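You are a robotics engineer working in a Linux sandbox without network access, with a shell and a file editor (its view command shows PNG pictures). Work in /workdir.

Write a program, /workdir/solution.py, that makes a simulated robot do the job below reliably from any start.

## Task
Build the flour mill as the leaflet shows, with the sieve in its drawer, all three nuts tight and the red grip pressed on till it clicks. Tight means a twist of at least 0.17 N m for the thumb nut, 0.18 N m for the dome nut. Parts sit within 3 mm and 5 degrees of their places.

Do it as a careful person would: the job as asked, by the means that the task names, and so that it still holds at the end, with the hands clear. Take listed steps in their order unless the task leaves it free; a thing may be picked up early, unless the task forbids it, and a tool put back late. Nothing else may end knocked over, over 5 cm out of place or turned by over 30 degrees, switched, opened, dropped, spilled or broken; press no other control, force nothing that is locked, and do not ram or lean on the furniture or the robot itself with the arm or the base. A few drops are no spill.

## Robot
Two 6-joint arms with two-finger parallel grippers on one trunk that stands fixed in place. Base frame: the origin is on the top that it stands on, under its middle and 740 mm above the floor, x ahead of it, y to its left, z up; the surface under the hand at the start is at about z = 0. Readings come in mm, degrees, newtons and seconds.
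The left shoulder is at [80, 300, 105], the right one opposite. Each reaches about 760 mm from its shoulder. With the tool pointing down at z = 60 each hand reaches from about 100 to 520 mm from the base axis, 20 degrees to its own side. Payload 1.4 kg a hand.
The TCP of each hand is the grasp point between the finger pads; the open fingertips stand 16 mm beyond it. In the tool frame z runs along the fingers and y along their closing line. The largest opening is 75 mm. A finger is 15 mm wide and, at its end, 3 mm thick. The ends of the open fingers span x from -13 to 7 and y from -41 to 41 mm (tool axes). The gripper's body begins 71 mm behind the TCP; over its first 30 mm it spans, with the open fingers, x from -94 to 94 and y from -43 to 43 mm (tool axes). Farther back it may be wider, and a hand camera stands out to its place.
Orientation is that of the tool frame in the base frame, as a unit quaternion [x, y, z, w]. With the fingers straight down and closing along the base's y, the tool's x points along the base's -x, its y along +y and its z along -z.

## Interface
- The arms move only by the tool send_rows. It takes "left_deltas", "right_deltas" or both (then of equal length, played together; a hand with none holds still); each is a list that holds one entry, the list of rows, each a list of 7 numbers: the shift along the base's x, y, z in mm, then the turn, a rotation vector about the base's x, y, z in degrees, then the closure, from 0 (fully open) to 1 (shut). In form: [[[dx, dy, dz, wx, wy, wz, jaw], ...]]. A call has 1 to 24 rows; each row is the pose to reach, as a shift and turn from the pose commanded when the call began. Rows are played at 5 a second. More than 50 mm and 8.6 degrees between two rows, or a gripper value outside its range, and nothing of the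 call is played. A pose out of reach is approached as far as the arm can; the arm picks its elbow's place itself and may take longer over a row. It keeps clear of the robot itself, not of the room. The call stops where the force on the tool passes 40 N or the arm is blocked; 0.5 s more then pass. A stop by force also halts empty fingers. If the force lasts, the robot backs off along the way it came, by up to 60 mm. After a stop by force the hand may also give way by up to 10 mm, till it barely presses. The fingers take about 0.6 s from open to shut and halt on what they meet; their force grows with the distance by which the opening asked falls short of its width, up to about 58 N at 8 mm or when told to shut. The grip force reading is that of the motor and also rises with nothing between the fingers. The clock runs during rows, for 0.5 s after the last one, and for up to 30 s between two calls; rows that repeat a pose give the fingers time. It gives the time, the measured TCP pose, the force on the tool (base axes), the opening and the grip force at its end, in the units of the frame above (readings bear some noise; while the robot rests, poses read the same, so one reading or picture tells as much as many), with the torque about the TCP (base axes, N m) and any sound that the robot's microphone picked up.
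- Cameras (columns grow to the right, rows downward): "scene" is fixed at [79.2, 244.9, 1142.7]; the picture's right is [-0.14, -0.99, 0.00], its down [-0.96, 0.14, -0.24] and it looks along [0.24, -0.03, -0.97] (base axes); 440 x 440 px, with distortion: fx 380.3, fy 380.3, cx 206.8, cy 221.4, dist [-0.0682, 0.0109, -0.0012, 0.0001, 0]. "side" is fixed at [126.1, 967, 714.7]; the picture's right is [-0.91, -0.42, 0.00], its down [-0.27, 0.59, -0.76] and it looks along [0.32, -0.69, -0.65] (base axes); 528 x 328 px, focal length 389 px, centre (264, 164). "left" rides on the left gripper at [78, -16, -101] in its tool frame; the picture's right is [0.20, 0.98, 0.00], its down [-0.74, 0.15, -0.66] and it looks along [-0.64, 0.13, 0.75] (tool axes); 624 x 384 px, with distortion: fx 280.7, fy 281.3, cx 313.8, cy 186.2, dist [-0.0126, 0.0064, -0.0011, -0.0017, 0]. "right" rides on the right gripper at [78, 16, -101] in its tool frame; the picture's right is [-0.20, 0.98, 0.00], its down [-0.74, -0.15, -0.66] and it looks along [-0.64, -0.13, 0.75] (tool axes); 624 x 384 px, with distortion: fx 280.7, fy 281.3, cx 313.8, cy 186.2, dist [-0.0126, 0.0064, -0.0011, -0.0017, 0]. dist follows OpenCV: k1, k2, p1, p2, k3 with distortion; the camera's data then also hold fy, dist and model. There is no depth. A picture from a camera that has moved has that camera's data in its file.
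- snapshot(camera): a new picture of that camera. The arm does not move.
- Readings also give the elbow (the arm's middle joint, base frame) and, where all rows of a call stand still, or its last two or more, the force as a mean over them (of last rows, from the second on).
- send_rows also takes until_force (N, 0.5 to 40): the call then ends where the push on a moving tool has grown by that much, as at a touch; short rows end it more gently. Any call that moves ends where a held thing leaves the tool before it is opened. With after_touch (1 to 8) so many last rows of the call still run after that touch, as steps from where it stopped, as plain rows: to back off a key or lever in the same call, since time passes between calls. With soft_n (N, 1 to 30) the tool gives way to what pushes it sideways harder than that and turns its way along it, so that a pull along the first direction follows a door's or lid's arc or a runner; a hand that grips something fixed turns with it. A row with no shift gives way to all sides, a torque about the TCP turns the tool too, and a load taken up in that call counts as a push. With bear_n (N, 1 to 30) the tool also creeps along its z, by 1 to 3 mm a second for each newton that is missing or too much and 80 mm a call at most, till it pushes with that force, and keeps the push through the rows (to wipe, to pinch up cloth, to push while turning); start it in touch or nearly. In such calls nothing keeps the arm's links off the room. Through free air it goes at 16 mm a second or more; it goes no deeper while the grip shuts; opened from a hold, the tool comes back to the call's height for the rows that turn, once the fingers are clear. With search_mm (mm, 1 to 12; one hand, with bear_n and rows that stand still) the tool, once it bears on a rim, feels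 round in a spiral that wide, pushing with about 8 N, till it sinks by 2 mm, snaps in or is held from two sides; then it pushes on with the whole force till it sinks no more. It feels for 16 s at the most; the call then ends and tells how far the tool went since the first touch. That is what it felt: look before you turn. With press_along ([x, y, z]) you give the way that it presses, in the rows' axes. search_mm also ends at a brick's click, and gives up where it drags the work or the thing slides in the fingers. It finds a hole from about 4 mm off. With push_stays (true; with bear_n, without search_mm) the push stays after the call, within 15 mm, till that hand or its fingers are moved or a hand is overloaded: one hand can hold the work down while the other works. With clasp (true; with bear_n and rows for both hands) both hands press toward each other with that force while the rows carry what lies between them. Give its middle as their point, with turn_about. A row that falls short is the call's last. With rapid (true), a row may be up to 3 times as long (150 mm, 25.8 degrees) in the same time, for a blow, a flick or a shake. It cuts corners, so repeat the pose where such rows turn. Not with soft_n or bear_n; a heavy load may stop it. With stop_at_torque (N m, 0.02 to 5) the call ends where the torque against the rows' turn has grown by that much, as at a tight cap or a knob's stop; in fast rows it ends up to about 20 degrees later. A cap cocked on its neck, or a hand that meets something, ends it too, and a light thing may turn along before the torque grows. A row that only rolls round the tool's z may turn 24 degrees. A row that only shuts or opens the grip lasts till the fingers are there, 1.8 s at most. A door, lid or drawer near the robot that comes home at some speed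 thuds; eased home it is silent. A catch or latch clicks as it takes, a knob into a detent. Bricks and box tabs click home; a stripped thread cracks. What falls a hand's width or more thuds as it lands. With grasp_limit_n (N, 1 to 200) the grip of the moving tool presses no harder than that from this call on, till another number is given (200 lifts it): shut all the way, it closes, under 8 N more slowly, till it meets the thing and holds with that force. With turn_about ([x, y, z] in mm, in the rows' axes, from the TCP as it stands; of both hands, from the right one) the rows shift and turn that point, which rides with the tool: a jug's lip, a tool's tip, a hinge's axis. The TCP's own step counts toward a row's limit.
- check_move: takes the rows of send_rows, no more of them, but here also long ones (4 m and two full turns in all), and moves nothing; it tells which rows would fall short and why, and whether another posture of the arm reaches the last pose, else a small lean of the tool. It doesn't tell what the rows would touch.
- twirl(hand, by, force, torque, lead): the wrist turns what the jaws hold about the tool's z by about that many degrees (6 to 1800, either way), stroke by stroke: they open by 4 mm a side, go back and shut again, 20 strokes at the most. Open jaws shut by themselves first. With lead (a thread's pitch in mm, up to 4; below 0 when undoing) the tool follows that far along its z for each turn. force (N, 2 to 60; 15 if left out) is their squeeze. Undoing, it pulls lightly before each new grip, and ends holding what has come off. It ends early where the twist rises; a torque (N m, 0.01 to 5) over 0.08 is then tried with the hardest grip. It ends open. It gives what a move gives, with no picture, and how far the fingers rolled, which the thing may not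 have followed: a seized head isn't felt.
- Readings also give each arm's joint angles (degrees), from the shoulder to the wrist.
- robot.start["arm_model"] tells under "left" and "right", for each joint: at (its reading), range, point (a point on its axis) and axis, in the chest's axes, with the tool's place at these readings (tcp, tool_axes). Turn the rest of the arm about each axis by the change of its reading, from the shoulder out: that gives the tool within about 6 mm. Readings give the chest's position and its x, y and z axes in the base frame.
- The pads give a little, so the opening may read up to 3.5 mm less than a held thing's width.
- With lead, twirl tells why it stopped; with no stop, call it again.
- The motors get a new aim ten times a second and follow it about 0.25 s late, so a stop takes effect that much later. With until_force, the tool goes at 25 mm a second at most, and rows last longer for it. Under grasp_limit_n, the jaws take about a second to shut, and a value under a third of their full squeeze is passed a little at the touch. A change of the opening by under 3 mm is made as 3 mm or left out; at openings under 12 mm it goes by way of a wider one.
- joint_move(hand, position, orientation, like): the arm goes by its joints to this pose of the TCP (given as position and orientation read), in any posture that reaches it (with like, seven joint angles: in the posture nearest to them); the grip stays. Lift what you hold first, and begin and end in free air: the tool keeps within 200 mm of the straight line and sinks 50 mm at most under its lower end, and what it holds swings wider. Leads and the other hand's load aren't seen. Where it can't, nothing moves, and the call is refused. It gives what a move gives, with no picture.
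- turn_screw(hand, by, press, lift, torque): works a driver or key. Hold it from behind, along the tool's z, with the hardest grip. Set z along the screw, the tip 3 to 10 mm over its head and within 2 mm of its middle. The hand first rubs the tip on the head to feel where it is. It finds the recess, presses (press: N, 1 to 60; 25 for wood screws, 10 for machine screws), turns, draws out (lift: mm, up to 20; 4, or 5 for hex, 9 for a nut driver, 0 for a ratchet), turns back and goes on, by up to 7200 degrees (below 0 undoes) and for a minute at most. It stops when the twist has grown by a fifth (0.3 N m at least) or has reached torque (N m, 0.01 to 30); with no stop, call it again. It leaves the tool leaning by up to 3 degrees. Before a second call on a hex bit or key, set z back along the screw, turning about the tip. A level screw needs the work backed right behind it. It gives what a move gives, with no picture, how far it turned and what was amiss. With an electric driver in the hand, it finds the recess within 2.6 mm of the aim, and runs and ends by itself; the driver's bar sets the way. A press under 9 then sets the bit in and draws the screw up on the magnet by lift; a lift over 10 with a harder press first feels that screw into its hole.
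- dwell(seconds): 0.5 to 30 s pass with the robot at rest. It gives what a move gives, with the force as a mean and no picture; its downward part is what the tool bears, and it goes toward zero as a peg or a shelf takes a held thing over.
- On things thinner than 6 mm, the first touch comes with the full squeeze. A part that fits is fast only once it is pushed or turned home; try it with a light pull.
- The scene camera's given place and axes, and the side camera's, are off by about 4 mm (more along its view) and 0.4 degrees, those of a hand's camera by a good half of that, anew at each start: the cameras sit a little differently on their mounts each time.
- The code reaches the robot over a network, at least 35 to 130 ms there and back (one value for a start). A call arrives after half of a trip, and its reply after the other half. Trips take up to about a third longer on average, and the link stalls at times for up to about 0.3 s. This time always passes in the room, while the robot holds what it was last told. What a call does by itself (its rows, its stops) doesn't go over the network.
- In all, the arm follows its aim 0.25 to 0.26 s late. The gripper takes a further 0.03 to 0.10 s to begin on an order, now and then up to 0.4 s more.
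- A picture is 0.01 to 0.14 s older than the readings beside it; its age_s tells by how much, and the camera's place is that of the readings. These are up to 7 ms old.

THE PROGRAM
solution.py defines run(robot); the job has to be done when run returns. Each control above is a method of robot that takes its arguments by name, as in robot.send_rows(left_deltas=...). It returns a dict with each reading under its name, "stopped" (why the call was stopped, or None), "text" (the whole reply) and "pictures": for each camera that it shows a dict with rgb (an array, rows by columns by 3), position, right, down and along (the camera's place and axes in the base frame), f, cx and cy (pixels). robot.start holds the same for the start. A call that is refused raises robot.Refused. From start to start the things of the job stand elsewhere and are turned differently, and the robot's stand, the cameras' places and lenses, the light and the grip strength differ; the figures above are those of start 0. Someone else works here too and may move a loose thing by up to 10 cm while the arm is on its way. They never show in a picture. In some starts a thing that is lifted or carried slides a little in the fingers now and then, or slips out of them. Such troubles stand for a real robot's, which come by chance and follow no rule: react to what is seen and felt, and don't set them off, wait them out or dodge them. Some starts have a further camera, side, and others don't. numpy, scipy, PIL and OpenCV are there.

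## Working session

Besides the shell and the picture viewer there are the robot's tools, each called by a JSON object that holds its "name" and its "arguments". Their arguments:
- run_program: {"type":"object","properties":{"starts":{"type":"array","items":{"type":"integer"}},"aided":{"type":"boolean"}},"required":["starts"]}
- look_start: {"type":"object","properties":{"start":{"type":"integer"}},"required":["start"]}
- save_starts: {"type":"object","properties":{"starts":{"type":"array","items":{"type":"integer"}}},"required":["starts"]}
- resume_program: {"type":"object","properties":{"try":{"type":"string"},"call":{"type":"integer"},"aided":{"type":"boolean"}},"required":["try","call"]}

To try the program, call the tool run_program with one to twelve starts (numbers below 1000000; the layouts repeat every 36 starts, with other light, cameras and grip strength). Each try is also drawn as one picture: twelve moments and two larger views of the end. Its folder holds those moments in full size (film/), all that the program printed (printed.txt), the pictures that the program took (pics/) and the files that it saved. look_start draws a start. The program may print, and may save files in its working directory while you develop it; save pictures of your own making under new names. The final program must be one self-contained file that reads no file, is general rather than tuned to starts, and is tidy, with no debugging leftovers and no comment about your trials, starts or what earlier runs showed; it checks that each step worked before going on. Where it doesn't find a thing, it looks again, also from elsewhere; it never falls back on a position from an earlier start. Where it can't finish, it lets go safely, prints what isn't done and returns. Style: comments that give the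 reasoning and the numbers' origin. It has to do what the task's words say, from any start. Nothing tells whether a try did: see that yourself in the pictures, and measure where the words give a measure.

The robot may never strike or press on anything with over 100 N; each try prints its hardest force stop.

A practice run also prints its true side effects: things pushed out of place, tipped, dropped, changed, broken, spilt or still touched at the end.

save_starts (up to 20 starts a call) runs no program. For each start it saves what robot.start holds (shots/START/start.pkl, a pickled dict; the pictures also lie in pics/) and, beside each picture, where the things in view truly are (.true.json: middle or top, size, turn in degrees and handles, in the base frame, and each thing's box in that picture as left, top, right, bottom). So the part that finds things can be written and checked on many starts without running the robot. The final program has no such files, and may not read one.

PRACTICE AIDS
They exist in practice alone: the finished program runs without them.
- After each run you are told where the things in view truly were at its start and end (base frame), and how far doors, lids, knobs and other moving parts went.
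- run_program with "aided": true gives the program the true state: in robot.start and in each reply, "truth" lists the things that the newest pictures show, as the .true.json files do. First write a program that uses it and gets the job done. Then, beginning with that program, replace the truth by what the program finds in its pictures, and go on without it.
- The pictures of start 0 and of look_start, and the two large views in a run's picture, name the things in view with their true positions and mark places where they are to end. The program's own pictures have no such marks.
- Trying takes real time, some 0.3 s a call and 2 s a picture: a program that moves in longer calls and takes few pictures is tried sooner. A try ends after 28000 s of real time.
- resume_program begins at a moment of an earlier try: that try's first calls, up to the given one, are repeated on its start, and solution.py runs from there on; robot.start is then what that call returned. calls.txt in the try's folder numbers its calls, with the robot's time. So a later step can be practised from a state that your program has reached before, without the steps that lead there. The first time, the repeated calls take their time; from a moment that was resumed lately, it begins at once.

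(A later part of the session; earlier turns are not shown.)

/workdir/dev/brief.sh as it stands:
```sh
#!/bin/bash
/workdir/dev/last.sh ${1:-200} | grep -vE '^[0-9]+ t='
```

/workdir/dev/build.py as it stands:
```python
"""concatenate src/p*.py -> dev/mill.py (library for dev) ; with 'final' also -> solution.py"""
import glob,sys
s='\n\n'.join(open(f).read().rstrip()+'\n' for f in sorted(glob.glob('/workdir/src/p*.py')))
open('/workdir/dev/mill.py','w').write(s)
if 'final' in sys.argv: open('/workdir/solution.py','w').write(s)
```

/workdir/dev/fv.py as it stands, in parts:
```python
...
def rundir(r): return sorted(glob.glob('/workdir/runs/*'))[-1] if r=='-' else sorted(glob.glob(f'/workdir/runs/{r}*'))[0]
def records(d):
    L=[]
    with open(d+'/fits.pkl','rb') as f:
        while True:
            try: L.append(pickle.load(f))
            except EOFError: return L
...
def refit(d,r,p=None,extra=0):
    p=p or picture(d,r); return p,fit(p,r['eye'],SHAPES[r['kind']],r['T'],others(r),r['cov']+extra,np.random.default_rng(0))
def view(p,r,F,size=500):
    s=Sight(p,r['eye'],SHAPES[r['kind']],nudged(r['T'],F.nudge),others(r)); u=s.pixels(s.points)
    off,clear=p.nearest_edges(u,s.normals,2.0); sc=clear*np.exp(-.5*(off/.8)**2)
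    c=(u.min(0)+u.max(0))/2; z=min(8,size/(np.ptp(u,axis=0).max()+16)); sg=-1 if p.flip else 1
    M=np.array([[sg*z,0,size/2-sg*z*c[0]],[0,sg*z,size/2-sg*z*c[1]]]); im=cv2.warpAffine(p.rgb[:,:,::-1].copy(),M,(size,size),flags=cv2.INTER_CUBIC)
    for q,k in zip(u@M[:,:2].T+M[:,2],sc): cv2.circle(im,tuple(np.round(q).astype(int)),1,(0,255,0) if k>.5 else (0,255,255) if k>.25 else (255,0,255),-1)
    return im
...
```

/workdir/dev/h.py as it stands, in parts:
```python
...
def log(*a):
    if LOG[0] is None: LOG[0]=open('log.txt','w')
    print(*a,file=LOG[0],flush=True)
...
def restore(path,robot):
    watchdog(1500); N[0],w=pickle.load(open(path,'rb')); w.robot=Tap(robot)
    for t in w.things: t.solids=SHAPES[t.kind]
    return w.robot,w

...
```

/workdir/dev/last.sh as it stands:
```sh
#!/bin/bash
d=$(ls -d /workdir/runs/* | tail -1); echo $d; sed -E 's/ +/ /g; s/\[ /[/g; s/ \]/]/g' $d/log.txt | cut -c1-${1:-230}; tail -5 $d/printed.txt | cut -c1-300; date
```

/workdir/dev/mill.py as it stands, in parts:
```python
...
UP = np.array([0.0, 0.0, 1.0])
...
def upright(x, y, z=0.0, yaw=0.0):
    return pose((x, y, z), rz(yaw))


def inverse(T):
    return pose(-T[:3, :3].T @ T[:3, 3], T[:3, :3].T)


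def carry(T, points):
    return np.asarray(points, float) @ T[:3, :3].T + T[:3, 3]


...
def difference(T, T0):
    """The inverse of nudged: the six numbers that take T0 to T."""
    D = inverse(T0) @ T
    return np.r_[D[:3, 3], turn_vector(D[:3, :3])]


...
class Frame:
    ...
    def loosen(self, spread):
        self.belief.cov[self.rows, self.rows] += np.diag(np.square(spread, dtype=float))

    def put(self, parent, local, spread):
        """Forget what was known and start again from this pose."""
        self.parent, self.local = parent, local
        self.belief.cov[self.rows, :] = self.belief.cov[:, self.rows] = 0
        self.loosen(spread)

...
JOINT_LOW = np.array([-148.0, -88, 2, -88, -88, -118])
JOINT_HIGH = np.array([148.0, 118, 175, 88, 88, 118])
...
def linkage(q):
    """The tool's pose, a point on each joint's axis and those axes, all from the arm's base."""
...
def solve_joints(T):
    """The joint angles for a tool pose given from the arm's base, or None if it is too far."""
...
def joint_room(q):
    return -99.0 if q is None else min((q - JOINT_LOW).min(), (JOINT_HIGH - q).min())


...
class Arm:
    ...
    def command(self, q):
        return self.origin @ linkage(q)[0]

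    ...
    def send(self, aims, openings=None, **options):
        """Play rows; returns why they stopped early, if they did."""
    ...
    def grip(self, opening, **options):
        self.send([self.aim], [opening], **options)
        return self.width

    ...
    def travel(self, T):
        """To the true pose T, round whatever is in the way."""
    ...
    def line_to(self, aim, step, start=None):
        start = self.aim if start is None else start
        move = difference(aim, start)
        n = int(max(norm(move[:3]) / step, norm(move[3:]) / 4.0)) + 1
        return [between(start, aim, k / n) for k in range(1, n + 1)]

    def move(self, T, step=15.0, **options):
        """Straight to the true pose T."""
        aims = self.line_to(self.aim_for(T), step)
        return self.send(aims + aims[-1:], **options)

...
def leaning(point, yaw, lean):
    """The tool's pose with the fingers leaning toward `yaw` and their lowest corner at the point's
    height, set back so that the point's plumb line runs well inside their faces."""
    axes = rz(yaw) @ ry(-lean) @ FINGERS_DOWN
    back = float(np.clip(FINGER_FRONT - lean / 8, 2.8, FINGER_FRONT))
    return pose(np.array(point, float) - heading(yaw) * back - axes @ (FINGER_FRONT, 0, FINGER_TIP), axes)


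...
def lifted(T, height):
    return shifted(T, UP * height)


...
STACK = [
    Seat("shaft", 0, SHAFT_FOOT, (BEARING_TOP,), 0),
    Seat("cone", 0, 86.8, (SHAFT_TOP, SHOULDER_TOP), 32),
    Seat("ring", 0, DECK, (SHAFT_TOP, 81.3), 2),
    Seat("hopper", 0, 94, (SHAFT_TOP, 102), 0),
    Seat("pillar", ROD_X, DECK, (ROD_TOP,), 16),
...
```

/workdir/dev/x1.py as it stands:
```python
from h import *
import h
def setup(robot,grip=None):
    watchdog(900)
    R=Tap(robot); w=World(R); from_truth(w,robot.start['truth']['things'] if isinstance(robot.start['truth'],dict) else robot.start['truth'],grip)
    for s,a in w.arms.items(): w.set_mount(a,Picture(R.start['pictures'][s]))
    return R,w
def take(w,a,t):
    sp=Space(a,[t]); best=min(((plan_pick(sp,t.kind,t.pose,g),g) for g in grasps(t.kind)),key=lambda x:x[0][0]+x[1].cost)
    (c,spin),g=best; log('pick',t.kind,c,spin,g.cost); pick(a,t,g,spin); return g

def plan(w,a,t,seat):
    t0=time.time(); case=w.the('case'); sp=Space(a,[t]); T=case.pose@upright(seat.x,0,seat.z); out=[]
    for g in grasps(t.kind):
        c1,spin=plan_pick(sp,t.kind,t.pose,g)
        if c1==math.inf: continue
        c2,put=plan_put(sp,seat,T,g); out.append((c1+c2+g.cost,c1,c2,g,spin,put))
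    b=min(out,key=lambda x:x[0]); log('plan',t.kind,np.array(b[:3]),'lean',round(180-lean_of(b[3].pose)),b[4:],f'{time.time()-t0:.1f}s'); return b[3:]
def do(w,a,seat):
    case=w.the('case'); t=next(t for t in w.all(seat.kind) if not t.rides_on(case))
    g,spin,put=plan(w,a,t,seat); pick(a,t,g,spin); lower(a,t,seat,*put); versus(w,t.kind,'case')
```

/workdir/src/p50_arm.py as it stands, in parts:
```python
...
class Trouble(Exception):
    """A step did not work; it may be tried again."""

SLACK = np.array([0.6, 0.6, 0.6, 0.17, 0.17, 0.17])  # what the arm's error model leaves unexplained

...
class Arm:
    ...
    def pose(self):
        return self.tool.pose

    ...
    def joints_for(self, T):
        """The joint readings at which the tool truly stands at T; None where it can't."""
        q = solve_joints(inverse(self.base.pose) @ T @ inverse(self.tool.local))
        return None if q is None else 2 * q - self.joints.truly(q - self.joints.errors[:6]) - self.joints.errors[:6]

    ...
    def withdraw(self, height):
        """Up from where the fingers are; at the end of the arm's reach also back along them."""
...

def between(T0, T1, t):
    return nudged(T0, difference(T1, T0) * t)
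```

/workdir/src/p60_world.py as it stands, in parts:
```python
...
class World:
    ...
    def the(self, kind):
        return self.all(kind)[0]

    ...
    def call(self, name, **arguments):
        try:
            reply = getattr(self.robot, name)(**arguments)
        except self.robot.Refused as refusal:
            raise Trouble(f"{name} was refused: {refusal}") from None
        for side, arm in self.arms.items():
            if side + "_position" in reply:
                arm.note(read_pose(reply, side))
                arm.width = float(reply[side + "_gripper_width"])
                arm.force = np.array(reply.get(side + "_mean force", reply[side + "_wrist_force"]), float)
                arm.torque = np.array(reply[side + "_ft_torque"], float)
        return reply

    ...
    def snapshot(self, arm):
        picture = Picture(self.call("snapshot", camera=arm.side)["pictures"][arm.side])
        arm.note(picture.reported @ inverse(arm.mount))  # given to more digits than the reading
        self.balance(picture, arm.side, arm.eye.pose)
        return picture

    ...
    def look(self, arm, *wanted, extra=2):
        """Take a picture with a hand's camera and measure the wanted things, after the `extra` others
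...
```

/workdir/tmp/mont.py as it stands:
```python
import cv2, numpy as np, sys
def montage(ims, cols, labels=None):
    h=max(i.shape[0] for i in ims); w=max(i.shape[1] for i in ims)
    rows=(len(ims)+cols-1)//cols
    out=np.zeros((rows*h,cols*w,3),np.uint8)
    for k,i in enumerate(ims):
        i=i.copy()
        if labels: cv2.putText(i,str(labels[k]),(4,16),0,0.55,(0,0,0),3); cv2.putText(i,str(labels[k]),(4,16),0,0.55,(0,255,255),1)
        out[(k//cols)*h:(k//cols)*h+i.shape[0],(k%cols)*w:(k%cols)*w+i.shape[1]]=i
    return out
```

```bash
cd /workdir; dev/last.sh 400
```

```text
/workdir/runs/037_start0
920 t=1430.9 r2.6 l 20 d [229. 174.3 183.9 0.6 2.5 39.1] j1.00 got [229.9 171.8 186.] [0. 2.1 39.4] z 257.3 w 30.0 57.8 F [3.7 -2.1 4.] M [-0.07, 0.09, 0.0] 
921 look 0.8s crank n195 e0.44 f0.69 s13 d3.2 | grip n125 e0.76 f0.55 s2 d1.0
922 t=1432.5 r0.7 l 3 d [-2.6 -2.3 -11.3 0.1 0.4 -0.7] j1.00 got [-3.4 0.1 -13.8] [0.1 1. -0.2] z 243.5 w 30.0 57.9 F [1.6 -0.1 1.8] M [0.01, 0.04, -0.02] 
923 look 0.9s crank n218 e0.51 f0.69 s8 d1.2 | grip n125 e0.72 f0.55 s3 d0.7 | thumb nut n31 e0.62 f0.49 s4 d1.3 | dome nut n81 e0.40 f-1.00 s8 d1.3
924 t=1434.1 r0.7 l 2 d [0.4 -2.1 -0.9 -0. 0. -0.] j1.00 got [0. -2. 0.4] [-0.1 -0. -0.3] z 243.9 w 30.0 58.1 F [0.8 0. 0.6] M [-0.03, 0.02, 0.0] 
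925 t=1435.1 r0.5 l 2 d [0.6 0.3 -1.4 0. -0. 0.] j1.00 got [0.4 -0.3 -0.4] [0. 0. 0.] z 243.5 w 30.0 58.2 F [0.1 -0.6 0.5] M [-0.04, 0.05, -0.03] 
926 t=1436.2 r0.4 l 2 d [0.2 0.6 -1. 0. -0. 0.] j1.00 got [0. 0.3 -3.1] [0. 0.1 0.] z 240.4 w 30.0 58.5 F [0.9 -0.8 0.9] M [0.0, 0.06, -0.01] 
927 t=1437.2 r0.4 l 2 d [0.2 0.2 1.5 0. -0. -0.] j1.00 got [0.2 0.2 2.2] [-0. -0.1 -0.] z 242.6 w 30.0 58.2 F [-1. 0.4 -1.2] M [0.01, -0.03, 0.01] 
 T aligned [(' case', [377.0, 239.0, 85.0], -52.0, 0), ('crank', [403.0, 205.0, 188.0], -50.0, 1), ('e nut', [377.0, 237.0, 200.0], -106.0, 1), (' grip', [432.0, 173.0, 220.0], -115.0, 4)]
 dq [-0.02, 0.22, -0.39, 0.06, 0.23, -0.56] tau [0.03, 0.27, 0.51, 0.33, 0.04, -0.01]
== checkpoint aligned call 928 real 25s
929 t=1438.8 r1.1 l 4 d [0. -0. -8. 0. 0. 0.] j1.00 got [1.6 -0.7 -4.6] [0. 0. 0.] z 238.0 w 30.0 58.4 F [1.7 0.3 2.9] M [0.0, 0.02, -0.02] 
 T 0 [(' case', [377.0, 239.0, 85.0], -52.0, 0), ('crank', [404.0, 205.0, 188.0], -50.0, 1), ('e nut', [378.0, 236.0, 200.0], -106.0, 1), (' grip', [433.0, 172.0, 215.0], -115.0, 4)]
 dq [0.01, -0.49, 1.26, -0.87, 0.21, -0.58] tau [0.31, -0.85, -1.15, -0.61, 0.09, -0.03]
[1.9 -0.1 12. -0.2 0.4 0.1]
931 t=1440.4 r2.0 l 4 d [0. -0. -8. 0. 0. 0.] j1.00 got [-0.6 0.1 -9.8] [-0. -0.1 0.] z 228.2 w 30.0 57.9 F [1.4 -0.7 1.4] M [0.04, 0.05, -0.01] 
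 T 1 [(' case', [377.0, 239.0, 85.0], -52.0, 0), ('crank', [404.0, 205.0, 188.0], -50.0, 1), ('e nut', [378.0, 237.0, 200.0], -106.0, 1), (' grip', [433.0, 172.0, 206.0], -115.0, 4)]
 dq [0.04, -0.07, 0.28, -0.22, 0.17, -0.6] tau [-0.09, -0.27, -0.63, -0.42, -0.03, 0.0]
[1.8 0. 2.2 -0.2 0.3 0.1]
933 t=1442.2 r2.7 l 5 d [0. 0. -8. 0. 0. 0.] j1.00 got [-0.1 0.3 -0.7] [-0.3 -1.2 0.] z 227.5 w 30.0 57.9 F [0.5 0.5 4.6] M [0.02, 0.07, -0.02] 
 T 2 [(' case', [377.0, 239.0, 85.0], -52.0, 0), ('crank', [405.0, 205.0, 188.0], -50.0, 1), ('e nut', [378.0, 237.0, 200.0], -106.0, 1), (' grip', [433.0, 172.0, 205.0], -115.0, 3)]
 dq [0.03, 0.65, 0.71, -0.17, 0.1, -0.59] tau [0.23, -1.59, -1.56, -0.49, 0.03, -0.01]
[2.4 0.3 1.4 -0.1 -0.8 0.1]
935 t=1443.8 r2.5 l 4 d [0. -0. -8. 0. 0. 0.] j1.00 got [1.1 0.5 -1.] [0.1 -1. 0.1] z 226.5 w 30.0 58.4 F [-0.2 1.1 6.] M [0.07, 0.14, -0.05] 
 T 3 [(' case', [377.0, 239.0, 85.0], -52.0, 0), ('crank', [406.0, 206.0, 188.0], -49.0, 2), ('e nut', [379.0, 237.0, 200.0], -105.0, 2), (' grip', [435.0, 173.0, 205.0], -115.0, 2)]
 dq [0.09, 0.93, 1.67, -0.48, -0.28, -0.51] tau [0.33, -2.13, -1.87, -0.39, 0.07, -0.06]
[3.8 1.4 0.4 0.3 -1.7 0.1]
937 t=1445.6 r2.7 l 5 d [0. 0. -8. 0. 0. 0.] j1.00 got [1.1 0.2 -0.8] [-0.3 -1.3 0.] z 225.7 w 30.0 57.9 F [-1.7 1.1 8.2] M [0.09, 0.14, -0.03] 
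 T 4 [(' case', [377.0, 239.0, 85.0], -52.0, 0), ('crank', [407.0, 206.0, 188.0], -49.0, 2), ('e nut', [380.0, 237.0, 200.0], -104.0, 2), (' grip', [436.0, 174.0, 204.0], -115.0, 2)]
 dq [0.05, 1.59, 2.06, -0.22, -0.35, -0.46] tau [0.16, -3.12, -2.48, -0.36, -0.01, -0.03]
[5.7 2.1 -0.4 0.5 -3. 0.1]
== checkpoint pushed call 938 real 40s
939 t=1448.0 r3.8 l 8 d [0. 0. 0. 0. 0. 0.] j1.00 {'bear_n': 12, 'press_along': [0, 0, -1]} got [1.8 1.5 -1.] [-0.1 -2.1 0.3] z 224.7 w 30.0 58.3 F [-1.2 1.7 11.4] M [0.13, 0.13, 0.0] 
 T 12 [(' case', [377.0, 239.0, 85.0], -52.0, 0), ('crank', [408.0, 207.0, 188.0], -46.0, 2), ('e nut', [380.0, 237.0, 200.0], -102.0, 2), (' grip', [439.0, 176.0, 204.0], -115.0, 2)]
 dq [0.0, 0.0, 0.0, 0.0, 0.0, 0.0] tau [0.47, -4.28, -3.76, -0.88, 0.14, -0.05]
[8.2 4.5 -1.3 1.1 -5. 0.3]
941 t=1450.4 r3.9 l 8 d [0. 0. 0. 0. 0. 0.] j1.00 {'bear_n': 20, 'press_along': [0, 0, -1]} got [3.9 3.3 -2.7] [-0.5 -3.6 0.8] z 222.0 w 30.0 58.2 F [-5.3 3.4 16.1] M [0.07, 0.2, 0.03] 
 T 20 [(' case', [377.0, 239.0, 85.0], -52.0, 0), ('crank', [411.0, 209.0, 187.0], -42.0, 2), ('e nut', [381.0, 237.0, 200.0], -98.0, 2), (' grip', [444.0, 179.0, 203.0], -115.0, 3)]
 dq [0.0, 0.0, 0.0, 0.0, 0.0, 0.0] tau [0.67, -6.55, -5.05, -0.75, 0.13, 0.01]
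[13.1 9.5 -3.7 1.9 -8.5 1.]
943 t=1452.8 r4.1 l 8 d [0. 0. 0. 0. 0. 0.] j1.00 {'bear_n': 28, 'press_along': [0, 0, -1]} got [18.2 -10.7 -9.] [-2.1 -6.2 -0.8] z 213.0 w 30.0 58.3 F [-8.8 3.5 19.] M [0.35, -0.05, 0.1] ['heard: snap'] 
 T 28 [(' case', [383.0, 231.0, 93.0], -52.0, 6), ('crank', [426.0, 196.0, 190.0], -37.0, 8), ('e nut', [395.0, 220.0, 207.0], -94.0, 8), (' grip', [462.0, 168.0, 200.0], -118.0, 9)]
 dq [0.0, 0.0, 0.0, 0.0, 0.0, 0.0] tau [0.29, -8.5, -6.23, -1.18, 0.17, -0.16]
[38.8 6.3 -11.8 2. -15. -0.]
dict_keys(['stopped', 'text', 'time', 'left_position', 'left_orientation', 'left_wrist_force', 'left_mean force', 'left_ft_torque', 'left_gripper_width', 'left_grasp_force', 'left_joint angles', 'left_elbow', 'right_position', 'right_orientation', 'right_wrist_force', 'right_mean force', 'right_ft_torque', 'right_gripper_width', 'right_grasp_force', 'right_joint angles', 'right_elbow', "left joint
945 t=1454.1 r2.1 l 1 d [0. 0. 0. 0. 0. 0.] j0.47 got [-7.9 1.1 -51.8] [2.1 8.5 -0.3] z 161.2 w 40.1 0.3 F [-1.7 0.9 9.5] M [-0.01, 0.01, -0.02] 
 T open [(' case', [377.0, 239.0, 85.0], -52.0, 0), ('crank', [408.0, 207.0, 188.0], -47.0, 2), ('e nut', [380.0, 237.0, 200.0], -103.0, 2), (' grip', [437.0, 175.0, 203.0], -128.0, 2)]
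 dq [-0.05, -4.42, -2.5, -1.79, 0.54, -0.06] tau [0.12, -3.79, -3.22, -0.81, -0.08, 0.02]
947 look 1.0s bridge n289 e0.61 f0.62 s12 d2.3 | crank BAD n461 e0.34 f0.48 s12 d0.9 | pillar n39 e0.91 f0.46 s2 d0.6
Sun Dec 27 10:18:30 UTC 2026
```

```bash
cd /workdir; grep dict_keys runs/037_start0/log.txt | cut -c380-; cat > solution.py <<'E'
import sys; sys.path.insert(0,'/workdir/dev')
from x1 import *
def run(robot):
    R,w=restore('/workdir/runs/037_start0/ck_aligned.pkl',robot)
    a=w.arms['right']
    a.grip(0); T=leaning((330,-120,0),30,30); a.travel(lifted(T,30)); a.move(lifted(T,-6),step=4)
    q0=solve_joints(inverse(a.origin)@a.aim); X=[];Y=[]; rng=np.random.default_rng(0)
    P,pts,ax=linkage(q0); J=np.cross(ax,carry(P,(6,0,15))-pts)/1000
    for i in range(16):
        F=np.array([rng.uniform(-3,3),rng.uniform(-3,3),-rng.uniform(8,20)])
        dq=J@F/np.array([1.4,1.4,1.4,.7,.7,.7])+np.r_[0,0,0,rng.uniform(-1,1,3)]
        a.send(a.line_to(a.command(q0+dq),8)); a.send([a.aim]*4)
        P2,p2,x2=linkage(a.joints.read); tau=(np.cross(x2,P2[:3,3]-p2)@a.force)/1000+x2@a.torque
        X.append(solve_joints(inverse(a.origin)@a.aim)-a.joints.read); Y.append(-tau); log('want',F,'got',-a.force)
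    X=np.array(X);Y=np.array(Y)
    for j in range(6):
        c=np.polyfit(X[:,j],Y[:,j],1); log(j,np.round(c,3).tolist(),'res %.2f'%np.std(Y[:,j]-np.polyval(c,X[:,j])),'range %.1f'%np.ptp(X[:,j]))
E
```

```text
t_elbow', "left joints allow a turn about the tool's z of", 'chest position', 'chest axes', 'heard', 'truth', 'pictures'])
```

{"name": "resume_program", "arguments": {"try": "037_start0", "call": 928, "aided": true}}

```text
start 0: the program ran to its end; ended at 1488 s after 35 calls; force stops 0; side effects: ml grip is still touched; picture: runs/038_start0/film.png
truly, at the start (base frame, mm): mill case middle [398.0, 226.0, 85.0], turned -91.0 degrees; flour drawer middle [185.0, 432.0, 24.0], turned 13.0 degrees; flour sieve middle [353.0, 386.0, 10.0], turned 175.0 degrees; mill shaft middle [480.0, 94.0, 72.0], turned -89.0 degrees; grinding cone middle [227.0, 244.0, 13.0], turned 120.0 degrees; grinding ring middle [264.0, 83.0, 14.0], turned 20.0 degrees; mill hopper middle [476.0, -16.0, 23.0], turned -91.0 degrees; pillar middle [368.0, 91.0, 41.0], turned -89.0 degrees; pillar middle [424.0, 93.0, 41.0], turned -89.0 degrees; bridge bar middle [390.0, 584.0, 5.0], turned 3.0 degrees; bearing bush middle [154.0, 114.0, 9.0], turned 124.0 degrees; copper spacer middle [450.0, -101.0, 5.0], turned -49.0 degrees; crank middle [607.0, 546.0, 12.0], turned 104.0 degrees; thumb nut middle [309.0, 2.0, 6.0], turned -82.0 degrees; thumb nut middle [372.0, -57.0, 6.0], turned -23.0 degrees; dome nut middle [208.0, -104.0, 12.0], turned -16.0 degrees
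truly, at the end (base frame, mm): mill case middle [377.0, 239.0, 85.0], turned -52.0 degrees; flour drawer middle [185.0, 432.0, 24.0], turned 13.0 degrees; flour sieve middle [345.0, 395.0, 10.0], turned 172.0 degrees; grinding ring middle [376.0, 239.0, 88.0], turned 116.0 degrees; mill hopper middle [377.0, 238.0, 117.0], turned -80.0 degrees; pillar middle [411.0, 195.0, 110.0], turned -79.0 degrees; pillar middle [342.0, 283.0, 110.0], turned -84.0 degrees; bridge bar middle [377.0, 239.0, 151.0], turned -52.0 degrees; bearing bush middle [377.0, 238.0, 156.0], turned -127.0 degrees; copper spacer middle [377.0, 238.0, 172.0], turned -62.0 degrees; crank middle [403.0, 205.0, 188.0], turned -50.0 degrees; thumb nut middle [411.0, 195.0, 162.0], turned -54.0 degrees; thumb nut middle [342.0, 283.0, 162.0], turned 13.0 degrees; dome nut middle [377.0, 237.0, 200.0], turned -106.0 degrees; crank grip middle [432.0, 172.0, 221.0], turned -115.0 degrees; blue pot middle [303.0, -170.0, 21.0], turned -90.0 degrees
```

```bash
cd /workdir; dev/brief.sh 400
```

```text
/workdir/runs/038_start0
want [0.8 -1.4 -8.5] got [5.3 3. -17.8]
want [0.6 1.4 -14.5] got [4.4 4.3 -22.]
want [2.1 -2.8 -16.8] got [8.1 4.5 -24.5]
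want [-1.2 -0.5 -8.3] got [5.6 4.8 -18.]
want [0.7 -0.7 -20.] got [7.7 4.8 -27.4]
want [1.1 -0.7 -9.6] got [6.6 5.3 -17.6]
want [-0.1 2.3 -19.2] got [7.7 7.9 -27.1]
want [0.6 -1. -12.7] got [7. 4.7 -20.2]
want [-2.5 2. -17.4] got [6.1 6.4 -27.1]
want [-1. -2.1 -13.4] got [6.8 4.1 -22.4]
want [-0.6 -1.8 -9.1] got [6.5 4.5 -19.]
want [-1.8 2.7 -12.4] got [6.3 6.6 -22.4]
want [-0.4 2.7 -14.] got [6.9 5.8 -22.6]
want [2.7 -0.2 -17.1] got [7.9 3.9 -25.1]
want [-0.5 1.4 -16.5] got [7.3 5.2 -24.9]
want [2.6 2.8 -8.2] got [5.4 4.5 -14.4]
0 [0.94, 0.14] res 0.14 range 1.0
1 [1.396, 0.197] res 0.28 range 2.9
2 [1.247, 0.055] res 0.30 range 2.4
3 [0.121, -0.005] res 0.19 range 4.1
4 [0.178, 0.012] res 0.09 range 2.2
5 [0.072, -0.013] res 0.05 range 1.6
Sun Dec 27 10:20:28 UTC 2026
```

```bash
cd /workdir; export PYTHONPATH=$PYTHONPATH:/workdir/tmp:/workdir/dev:/workdir/src OMP_NUM_THREADS=1
python - <<'E'
p='/workdir/src/p50_arm.py'; s=open(p).read()
s=s.replace('''

def between(T0, T1, t):''','''
    def press(self, T, point, force, step=5.0):
        """Aim at the true pose T and so far beyond that a point of the tool bears with just this force.
        Aiming along the force instead would push sideways too, as the wrist gives more than the arm."""
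        q = self.joints_for(T)
        if joint_room(q) < 0.3:
            raise Trouble("out of reach")
        tool, points, axes = linkage(q)
        torques = np.cross(axes, carry(tool, point) - points) @ force / 1000
        aims = self.line_to(self.command(np.clip(q + torques / STIFFNESS, JOINT_LOW, JOINT_HIGH)), step)
        return self.send(aims + aims[-1:] * 2)


def between(T0, T1, t):''')
s=s.replace('''SLACK = np''','''STIFFNESS = np.radians([80, 80, 80, 10, 10, 10])  # N m a degree, from pressing on the table
SLACK = np''')
open(p,'w').write(s)
p='/workdir/src/p60_world.py'; s=open(p).read()
s=s.replace('''        for side, arm in self.arms.items():
            if side + "_position" in reply:''','''        self.heard += str(reply.get("heard") or "")
        for side, arm in self.arms.items():
            if side + "_position" in reply:''')
open(p,'w').write(s)
E
python dev/build.py
cat > solution.py <<'E'
import sys; sys.path.insert(0,'/workdir/dev')
from x1 import *
def run(robot):
    R,w=restore('/workdir/runs/037_start0/ck_aligned.pkl',robot); spin=30
    a=arm=w.arms['left']; b=w.arms['right']; case=w.the('case'); cr=w.the('crank'); g=thing=w.the('grip'); seat=STACK[13]
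    def show(tag):
        R.snapshot(camera='left')
        log('   T',tag,[(t['name'][-5:],t['centre'],t['yaw'],t['tilt']) for t in R.truth if t['name'] in('mill case','dome nut','crank','crank grip')],difference(g.pose,cr.pose@upright(seat.x,0,10,spin)))
    def goal(z): return cr.pose@upright(seat.x,0,z,spin)@inverse(g.local)
    foot=g.local[:3,3]
    a.press(goal(20),foot,-UP*3,2); show('in')
    a.press(goal(12),foot,-UP*3,2); show('down')
    for F in (12,18,24,30,35):
        a.press(goal(11),foot,-UP*F); show(F)
        if 'snap' in w.heard: break
    a.move(goal(10),step=5); show('eased')
    a.grip(40); show('open'); a.withdraw(40); 
    g.put(cr,upright(seat.x,0,10),[.2,.2,1.5,.2,.2,0]); a.held=None; cr.loosen([1,1,.5,1,1,3]); w.look(a,g,cr); log(g.local,cr.local); R.snapshot(camera='side')
E
```

```text
(no output)
```

{"name": "resume_program", "arguments": {"try": "037_start0", "call": 928, "aided": true}}

```text
start 0: the program ran to its end; ended at 1456 s after 15 calls; force stops 0; side effects: none; picture: runs/039_start0/film.png
truly, at the start (base frame, mm): mill case middle [398.0, 226.0, 85.0], turned -91.0 degrees; flour drawer middle [185.0, 432.0, 24.0], turned 13.0 degrees; flour sieve middle [353.0, 386.0, 10.0], turned 175.0 degrees; mill shaft middle [480.0, 94.0, 72.0], turned -89.0 degrees; grinding cone middle [227.0, 244.0, 13.0], turned 120.0 degrees; grinding ring middle [264.0, 83.0, 14.0], turned 20.0 degrees; mill hopper middle [476.0, -16.0, 23.0], turned -91.0 degrees; pillar middle [368.0, 91.0, 41.0], turned -89.0 degrees; pillar middle [424.0, 93.0, 41.0], turned -89.0 degrees; bridge bar middle [390.0, 584.0, 5.0], turned 3.0 degrees; bearing bush middle [154.0, 114.0, 9.0], turned 124.0 degrees; copper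 spacer middle [450.0, -101.0, 5.0], turned -49.0 degrees; crank middle [607.0, 546.0, 12.0], turned 104.0 degrees; thumb nut middle [309.0, 2.0, 6.0], turned -82.0 degrees; thumb nut middle [372.0, -57.0, 6.0], turned -23.0 degrees; dome nut middle [208.0, -104.0, 12.0], turned -16.0 degrees
truly, at the end (base frame, mm): mill case middle [377.0, 239.0, 85.0], turned -52.0 degrees; flour drawer middle [185.0, 432.0, 24.0], turned 13.0 degrees; flour sieve middle [345.0, 395.0, 10.0], turned 172.0 degrees; grinding ring middle [376.0, 239.0, 88.0], turned 116.0 degrees; mill hopper middle [377.0, 238.0, 117.0], turned -80.0 degrees; pillar middle [342.0, 283.0, 110.0], turned -84.0 degrees; bridge bar middle [377.0, 239.0, 151.0], turned -52.0 degrees; bearing bush middle [378.0, 239.0, 156.0], turned -127.0 degrees; copper spacer middle [379.0, 239.0, 172.0], turned -65.0 degrees; crank middle [404.0, 205.0, 188.0], turned -53.0 degrees; thumb nut middle [411.0, 195.0, 162.0], turned -54.0 degrees; thumb nut middle [342.0, 283.0, 162.0], turned 13.0 degrees; dome nut middle [379.0, 238.0, 200.0], turned -108.0 degrees; crank grip middle [430.0, 171.0, 204.0], turned -115.0 degrees; green pot middle [303.0, -255.0, 21.0], turned -90.0 degrees; green lid middle [386.0, -270.0, 6.0], turned -90.0 degrees
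```

```bash
cd /workdir; dev/last.sh 300
```

```text
/workdir/runs/039_start0
929 t=1440.6 r4.1 l 13 d [-8.7 2.4 -19.8 0.9 3. 0.3] j1.00 got [-2.1 -1.3 -13.9] [0.5 0.9 -0.1] z 228.7 w 30.0 57.7 F [3. -0.8 3.1] M [-0.03, -0.06, 0.0] 
 T in [(' case', [377.0, 239.0, 85.0], -52.0, 0), ('crank', [402.0, 205.0, 189.0], -52.0, 1), ('e nut', [377.0, 238.0, 200.0], -108.0, 1), (' grip', [430.0, 172.0, 207.0], -115.0, 4)] [-1.6 -1.4 2.7 -0.1 1.4 0.2]
931 t=1442.8 r3.0 l 7 d [-0.6 -0. -8. 0. -0. 0.] j1.00 got [0.6 -0.4 -1.6] [-0.4 -1.2 -0.] z 227.1 w 30.0 57.7 F [2.5 -0.4 4.7] M [0.02, 0.0, 0.02] 
 T down [(' case', [377.0, 239.0, 85.0], -52.0, 0), ('crank', [404.0, 205.0, 188.0], -52.0, 1), ('e nut', [379.0, 238.0, 200.0], -108.0, 1), (' grip', [431.0, 171.0, 205.0], -115.0, 3)] [-0. -1.6 0.9 -0.1 0.3 0.1]
933 t=1445.8 r4.2 l 11 d [-23.7 10. -34.8 3.8 9.5 0.1] j1.00 got [-0.9 1. -3.5] [0.4 0.5 -0.2] z 223.6 w 30.0 57.6 F [0.8 -0.3 10.7] M [0.05, -0.02, -0.05] 
 T 12 [(' case', [377.0, 239.0, 85.0], -52.0, 0), ('crank', [404.0, 204.0, 188.0], -53.0, 2), ('e nut', [379.0, 237.0, 200.0], -108.0, 2), (' grip', [431.0, 170.0, 204.0], -115.0, 3)] [-1.5 -0.8 -2.5 0.1 0.9 -0.]
935 t=1448.2 r3.6 l 8 d [-17.6 7.2 -18.7 2.6 6.3 -0.] j1.00 got [-0.3 1.2 -2.8] [0.4 0.6 0.2] z 220.8 w 30.0 58.0 F [-0.1 -1. 14.8] M [0.13, -0.19, 0.02] ['heard: snap'] 
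 T 18 [(' case', [377.0, 239.0, 85.0], -52.0, 0), ('crank', [405.0, 204.0, 188.0], -53.0, 2), ('e nut', [380.0, 237.0, 200.0], -108.0, 2), (' grip', [431.0, 170.0, 203.0], -115.0, 3)] [-2.6 0.4 -5.2 0.2 1.6 0.2]
937 t=1452.6 r6.6 l 18 d [48.1 -20.3 64.2 -7.7 -19. -0.2] j1.00 got [1.7 -1.6 5.2] [-0.4 -1.4 0.] z 226.0 w 30.0 58.2 F [-0.1 -0.1 0.4] M [0.07, -0.07, 0.01] 
 T eased [(' case', [377.0, 239.0, 85.0], -52.0, 0), ('crank', [404.0, 205.0, 188.0], -53.0, 1), ('e nut', [379.0, 238.0, 200.0], -108.0, 1), (' grip', [431.0, 171.0, 204.0], -115.0, 2)] [0.4 -0.6 -0.1 0.3 0.1 0.1]
939 t=1453.8 r1.0 l 1 d [0. 0. 0. 0. 0. 0.] j0.47 got [-0.2 0.2 0.1] [-0.1 0. -0.] z 226.1 w 40.0 0.1 F [-1.8 0. -1.6] M [0.04, -0.01, 0.01] 
 T open [(' case', [377.0, 239.0, 85.0], -52.0, 0), ('crank', [404.0, 205.0, 188.0], -53.0, 1), ('e nut', [379.0, 238.0, 200.0], -108.0, 1), (' grip', [430.0, 171.0, 204.0], -115.0, 1)] [0.1 -0.6 -0. 0.2 0.1 0.1]
941 t=1455.4 r0.5 l 4 d [0.2 -0.8 40. 0.2 -0. 0.1] j0.47 got [0.3 -1.6 40.9] [-0.3 -0.3 -0.] z 267.0 w 40.0 0.0 F [-0.8 -0.3 -0.3] M [0.0, -0.04, -0.04] 
942 look 0.8s crank BAD n83 e0.23 f0.72 s4 d1.6 | grip n135 e0.66 f0.57 s6 d2.3
[[1. 0. 0. 85.]
 [0. 1. -0. -0.]
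 [-0. 0. 1. 11.6]
 [0. 0. 0. 1.]] [[1. -0. 0. 0.7]
 [0. 1. 0. -1.7]
 [-0. -0. 1. 177.5]
 [0. 0. 0. 1.]]
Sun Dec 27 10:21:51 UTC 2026
```

```bash
cd /workdir; export PYTHONPATH=$PYTHONPATH:/workdir/tmp:/workdir/dev:/workdir/src OMP_NUM_THREADS=1
python - <<'E'
from fv import *
ims=[];names=[]
for run,n in (('039',942),('036',905),('036',898),('036',896),('037',921),('032',743)):
    d=rundir(run); r=next(r for r in records(d) if r['n']==n and r['kind']=='crank'); p,F=refit(d,r); ims.append(view(p,r,F)); names.append(f'{n} {F.edge:.2f}')
cv2.imwrite('/workdir/tmp/m.png',montage(ims,3,names))
E
sed -n 1,60p dev/shape.py
```

```text
"""parametric shapes for offline measuring"""
import sys; sys.path.insert(0,'/workdir/src')
from p10_old import *
P0=dict(bh=10,tw=70,tf=-70,tb=70,t0=62,t1=72,wo=62,wi=54,wf=-62,wb=62,go=36,gi=31,gh=78,br=10,bi=5.5,bz=80,rx=55,rr=4,
 dw=52,dt=5,dh=44,db=70.5,dfo=-52,dfi=-44,dfh=48,kr=9,kz=22,k0=-70.5,k1=-63,dbt=5,lz=22,lx=42,dfl=4,
 sx=43.5,sy=52.5,sh=19,st=2,
 shr=5,sht=4,sh1=105,c0=18,c1=21,
 cr=17,cz=10,ct=11,ci=6, ri=24,rb=20,
 hn=32,hz0=14,hz1=36,hi=41, pr=8.5,pi=4.5, bx=55,bhr=4.5,bcr=10.5, un=9.5,uz=9,ui=5.7, spi=4.5, 
 ch=10,caw=7,cah=8,cpx=45,cpr=4,chi=4.5, nr=12,ni=3.5, dz=14,dr=12.6, g0=11,g1=10,gz1=10,g2=15,gz2=26,gt=9.5,gz3=33,
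 kx=26,ky=84,kh=20)
def shapes(P):
    g=type('P',(),P)
    S={}
    S['mill case']=[box(-75,75,-75,75,0,g.bh,'black'),box(-g.tw,g.tw,g.tf,g.tb,g.t0,g.t1,'brown'),
        box(-g.wo,-g.wi,g.wf,g.wb,g.bh,g.t0,'brown'),box(g.wi,g.wo,g.wf,g.wb,g.bh,g.t0,'brown'),box(-g.wi,g.wi,g.wb-8,g.wb,g.bh,g.t0,'brown',False),
        tube(g.go,g.gi,g.t1,g.gh,'green'),Round([(g.br,g.t1),(g.br,g.bz),(g.bi,g.bz),(g.bi,g.t1)],'brass',rims=[1,2]),tube(g.rr,0,g.t1,170,'steel',(g.rx,0)),tube(g.rr,0,g.t1,170,'steel',(-g.rx,0))]
    S['flour drawer']=[box(-60,60,g.dfo,g.dfi,0,g.dfh,'brown'),box(-g.dw,-g.dw+g.dt,g.dfi,g.db,0,g.dh,'wood'),box(g.dw-g.dt,g.dw,g.dfi,g.db,0,g.dh,'wood'),box(-g.dw+g.dt,g.dw-g.dt,g.db-g.dbt,g.db,0,g.dh,'wood'),
        box(-g.dw+g.dt,-g.lx,g.dfi,g.db-g.dbt,g.lz-4,g.lz,'wood'),box(g.lx,g.dw-g.dt,g.dfi,g.db-g.dbt,g.lz-4,g.lz,'wood'),box(-g.dw+g.dt,g.dw-g.dt,g.dfi,g.db-g.dbt,0,g.dfl,'wood')]
    S['flour sieve']=[box(-g.sx,-g.sx+g.st,-g.sy,g.sy,0,g.sh,'steel'),box(g.sx-g.st,g.sx,-g.sy,g.sy,0,g.sh,'steel'),box(-g.sx,g.sx,-g.sy,-g.sy+g.st,0,g.sh,'steel'),box(-g.sx,g.sx,g.sy-g.st,g.sy,0,g.sh,'steel'),box(-g.sx+1,g.sx-1,-g.sy+1,g.sy-1,0,2,'steel',False)]
    S['mill shaft']=[Round([(0,0),(g.shr,0),(g.shr,g.c0),(9,g.c0),(9,g.c1),(g.shr,g.c1),(g.shr,g.sh1),(g.sht,g.sh1),(g.sht,135),(0,135)],'steel',rims=[3,4,6,8])]
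    S['grinding cone']=[Round([(g.ci,0),(g.cr,0),(g.cr,g.cz),(g.ct,26),(g.ci,26),(g.ci,0)],'cream',rims=[1,3,4])]
    S['grinding ring']=[Round([(g.rb,0),(30,0),(30,28),(g.ri,28),(g.rb,0)],'grey',rims=[0,1,2,3])]
    S['mill hopper']=[Round([(22,0),(g.hn,0),(g.hn,g.hz0),(44,g.hz1),(44,46),(g.hi,46),(g.hi,g.hz1),(22,g.hz0),(22,0)],'green',rims=[1,4,5])]
    S['pillar']=[tube(g.pr,g.pi,0,72,'black')]
    S['bridge bar']=[box(-68,68,-15,15,0,10,'green')]+[Round([(r,10.01),(r+.01,10.01)],'green',(x,0),[0]) for x,r in((-g.bx,g.bhr),(g.bx,g.bhr),(0,g.bcr))]
    S['bearing bush']=[Round([(g.ui,0),(g.un,0),(g.un,g.uz),(14,g.uz),(14,18),(g.ui,18),(g.ui,0)],'white',rims=[1,3,4,5])]
    S['copper spacer']=[tube(13,g.spi,0,9,'copper')]
    S['crank']=[tube(12,g.chi,0,g.ch,'black',(-42,0)),box(-32,54,-g.caw,g.caw,0,g.cah,'black'),tube(g.cpr,0,g.cah,24,'steel',(g.cpx,0))]
    S['thumb nut']=[tube(g.nr,g.ni,0,12,'brass')]
    S['dome nut']=[Round([(0,0),(g.dr,0),(g.dr,g.dz),(g.dr*.8,g.dz+(23-g.dz)*.55),(g.dr*.4,g.dz+(23-g.dz)*.92),(0,23)],'steel',rims=[1,2])]
    S['grip']=[Round([(0,0),(g.g0,0),(g.g1,g.gz1),(g.g2,g.gz2),(g.gt,g.gz3),(0,g.gz3)],'red',rims=[1,3,4])]
    S['rack']=[box(-g.kx,g.kx,-g.ky,g.ky,0,g.kh,'wood')]
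    return S
def finger(side,w):
    c=[(7,0,16),(-8,0,16),(7,2.5,16),(-8,2.5,16),(8,7,-14),(-33,0,-14),(8,0,-70),(8,25,-52),(8,25,-70),(-80,0,-70),(-80,25,-70)]
    return Hull([(x,side*(y+w/2),z) for x,y,z in c],'hand',False)
def hand(w): return [finger(1,w),finger(-1,w),box(-94,12,-66,66,-100,-62,'hand',False)]
def visible(pic,eye,bodies,k,gap):
    solids,T=bodies[k]; e=(eye[:3,3]-T[:3,3])@T[:3,:3]
    E=[s.edges(e,gap) for s in solids if s.drawn]; X=np.vstack([a for a,b in E]); D=np.vstack([b for a,b in E])
    W=carry(T,X); C=carry(inverse(eye),W); uv=pic.project(C); ok=pic.inside(uv,3)&(C[:,2]>20)
    v=W-eye[:3,3]; d=norm(v,axis=1); idx=np.flatnonzero(ok)
    if len(idx): ok[idx]=cast(bodies,eye[:3,3],(v/d[:,None])[idx])[0]>d[idx]-1.0
    n=unit(pic.project(carry(inverse(eye),W+0.1*D@T[:3,:3].T))-uv)@np.array([[0,1],[-1,0]])
    return X,uv,n,ok
def draw(pic,eye,bodies,z=2,ks=None,flip=True):
    im=cv2.resize(pic.rgb[:,:,::-1],None,fx=z,fy=z,interpolation=cv2.INTER_CUBIC)
    for k in (ks if ks is not None else range(len(bodies))):
        if not any(s.drawn for s in bodies[k][0]): continue
        X,uv,n,ok=visible(pic,eye,bodies,k,2.0)
        for u in uv[ok]: cv2.circle(im,tuple(np.round((u+.5)*z-.5).astype(int)),1 if z>2 else 0,(255,255,0),-1)
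    return im[::-1,::-1].copy() if flip else im
```

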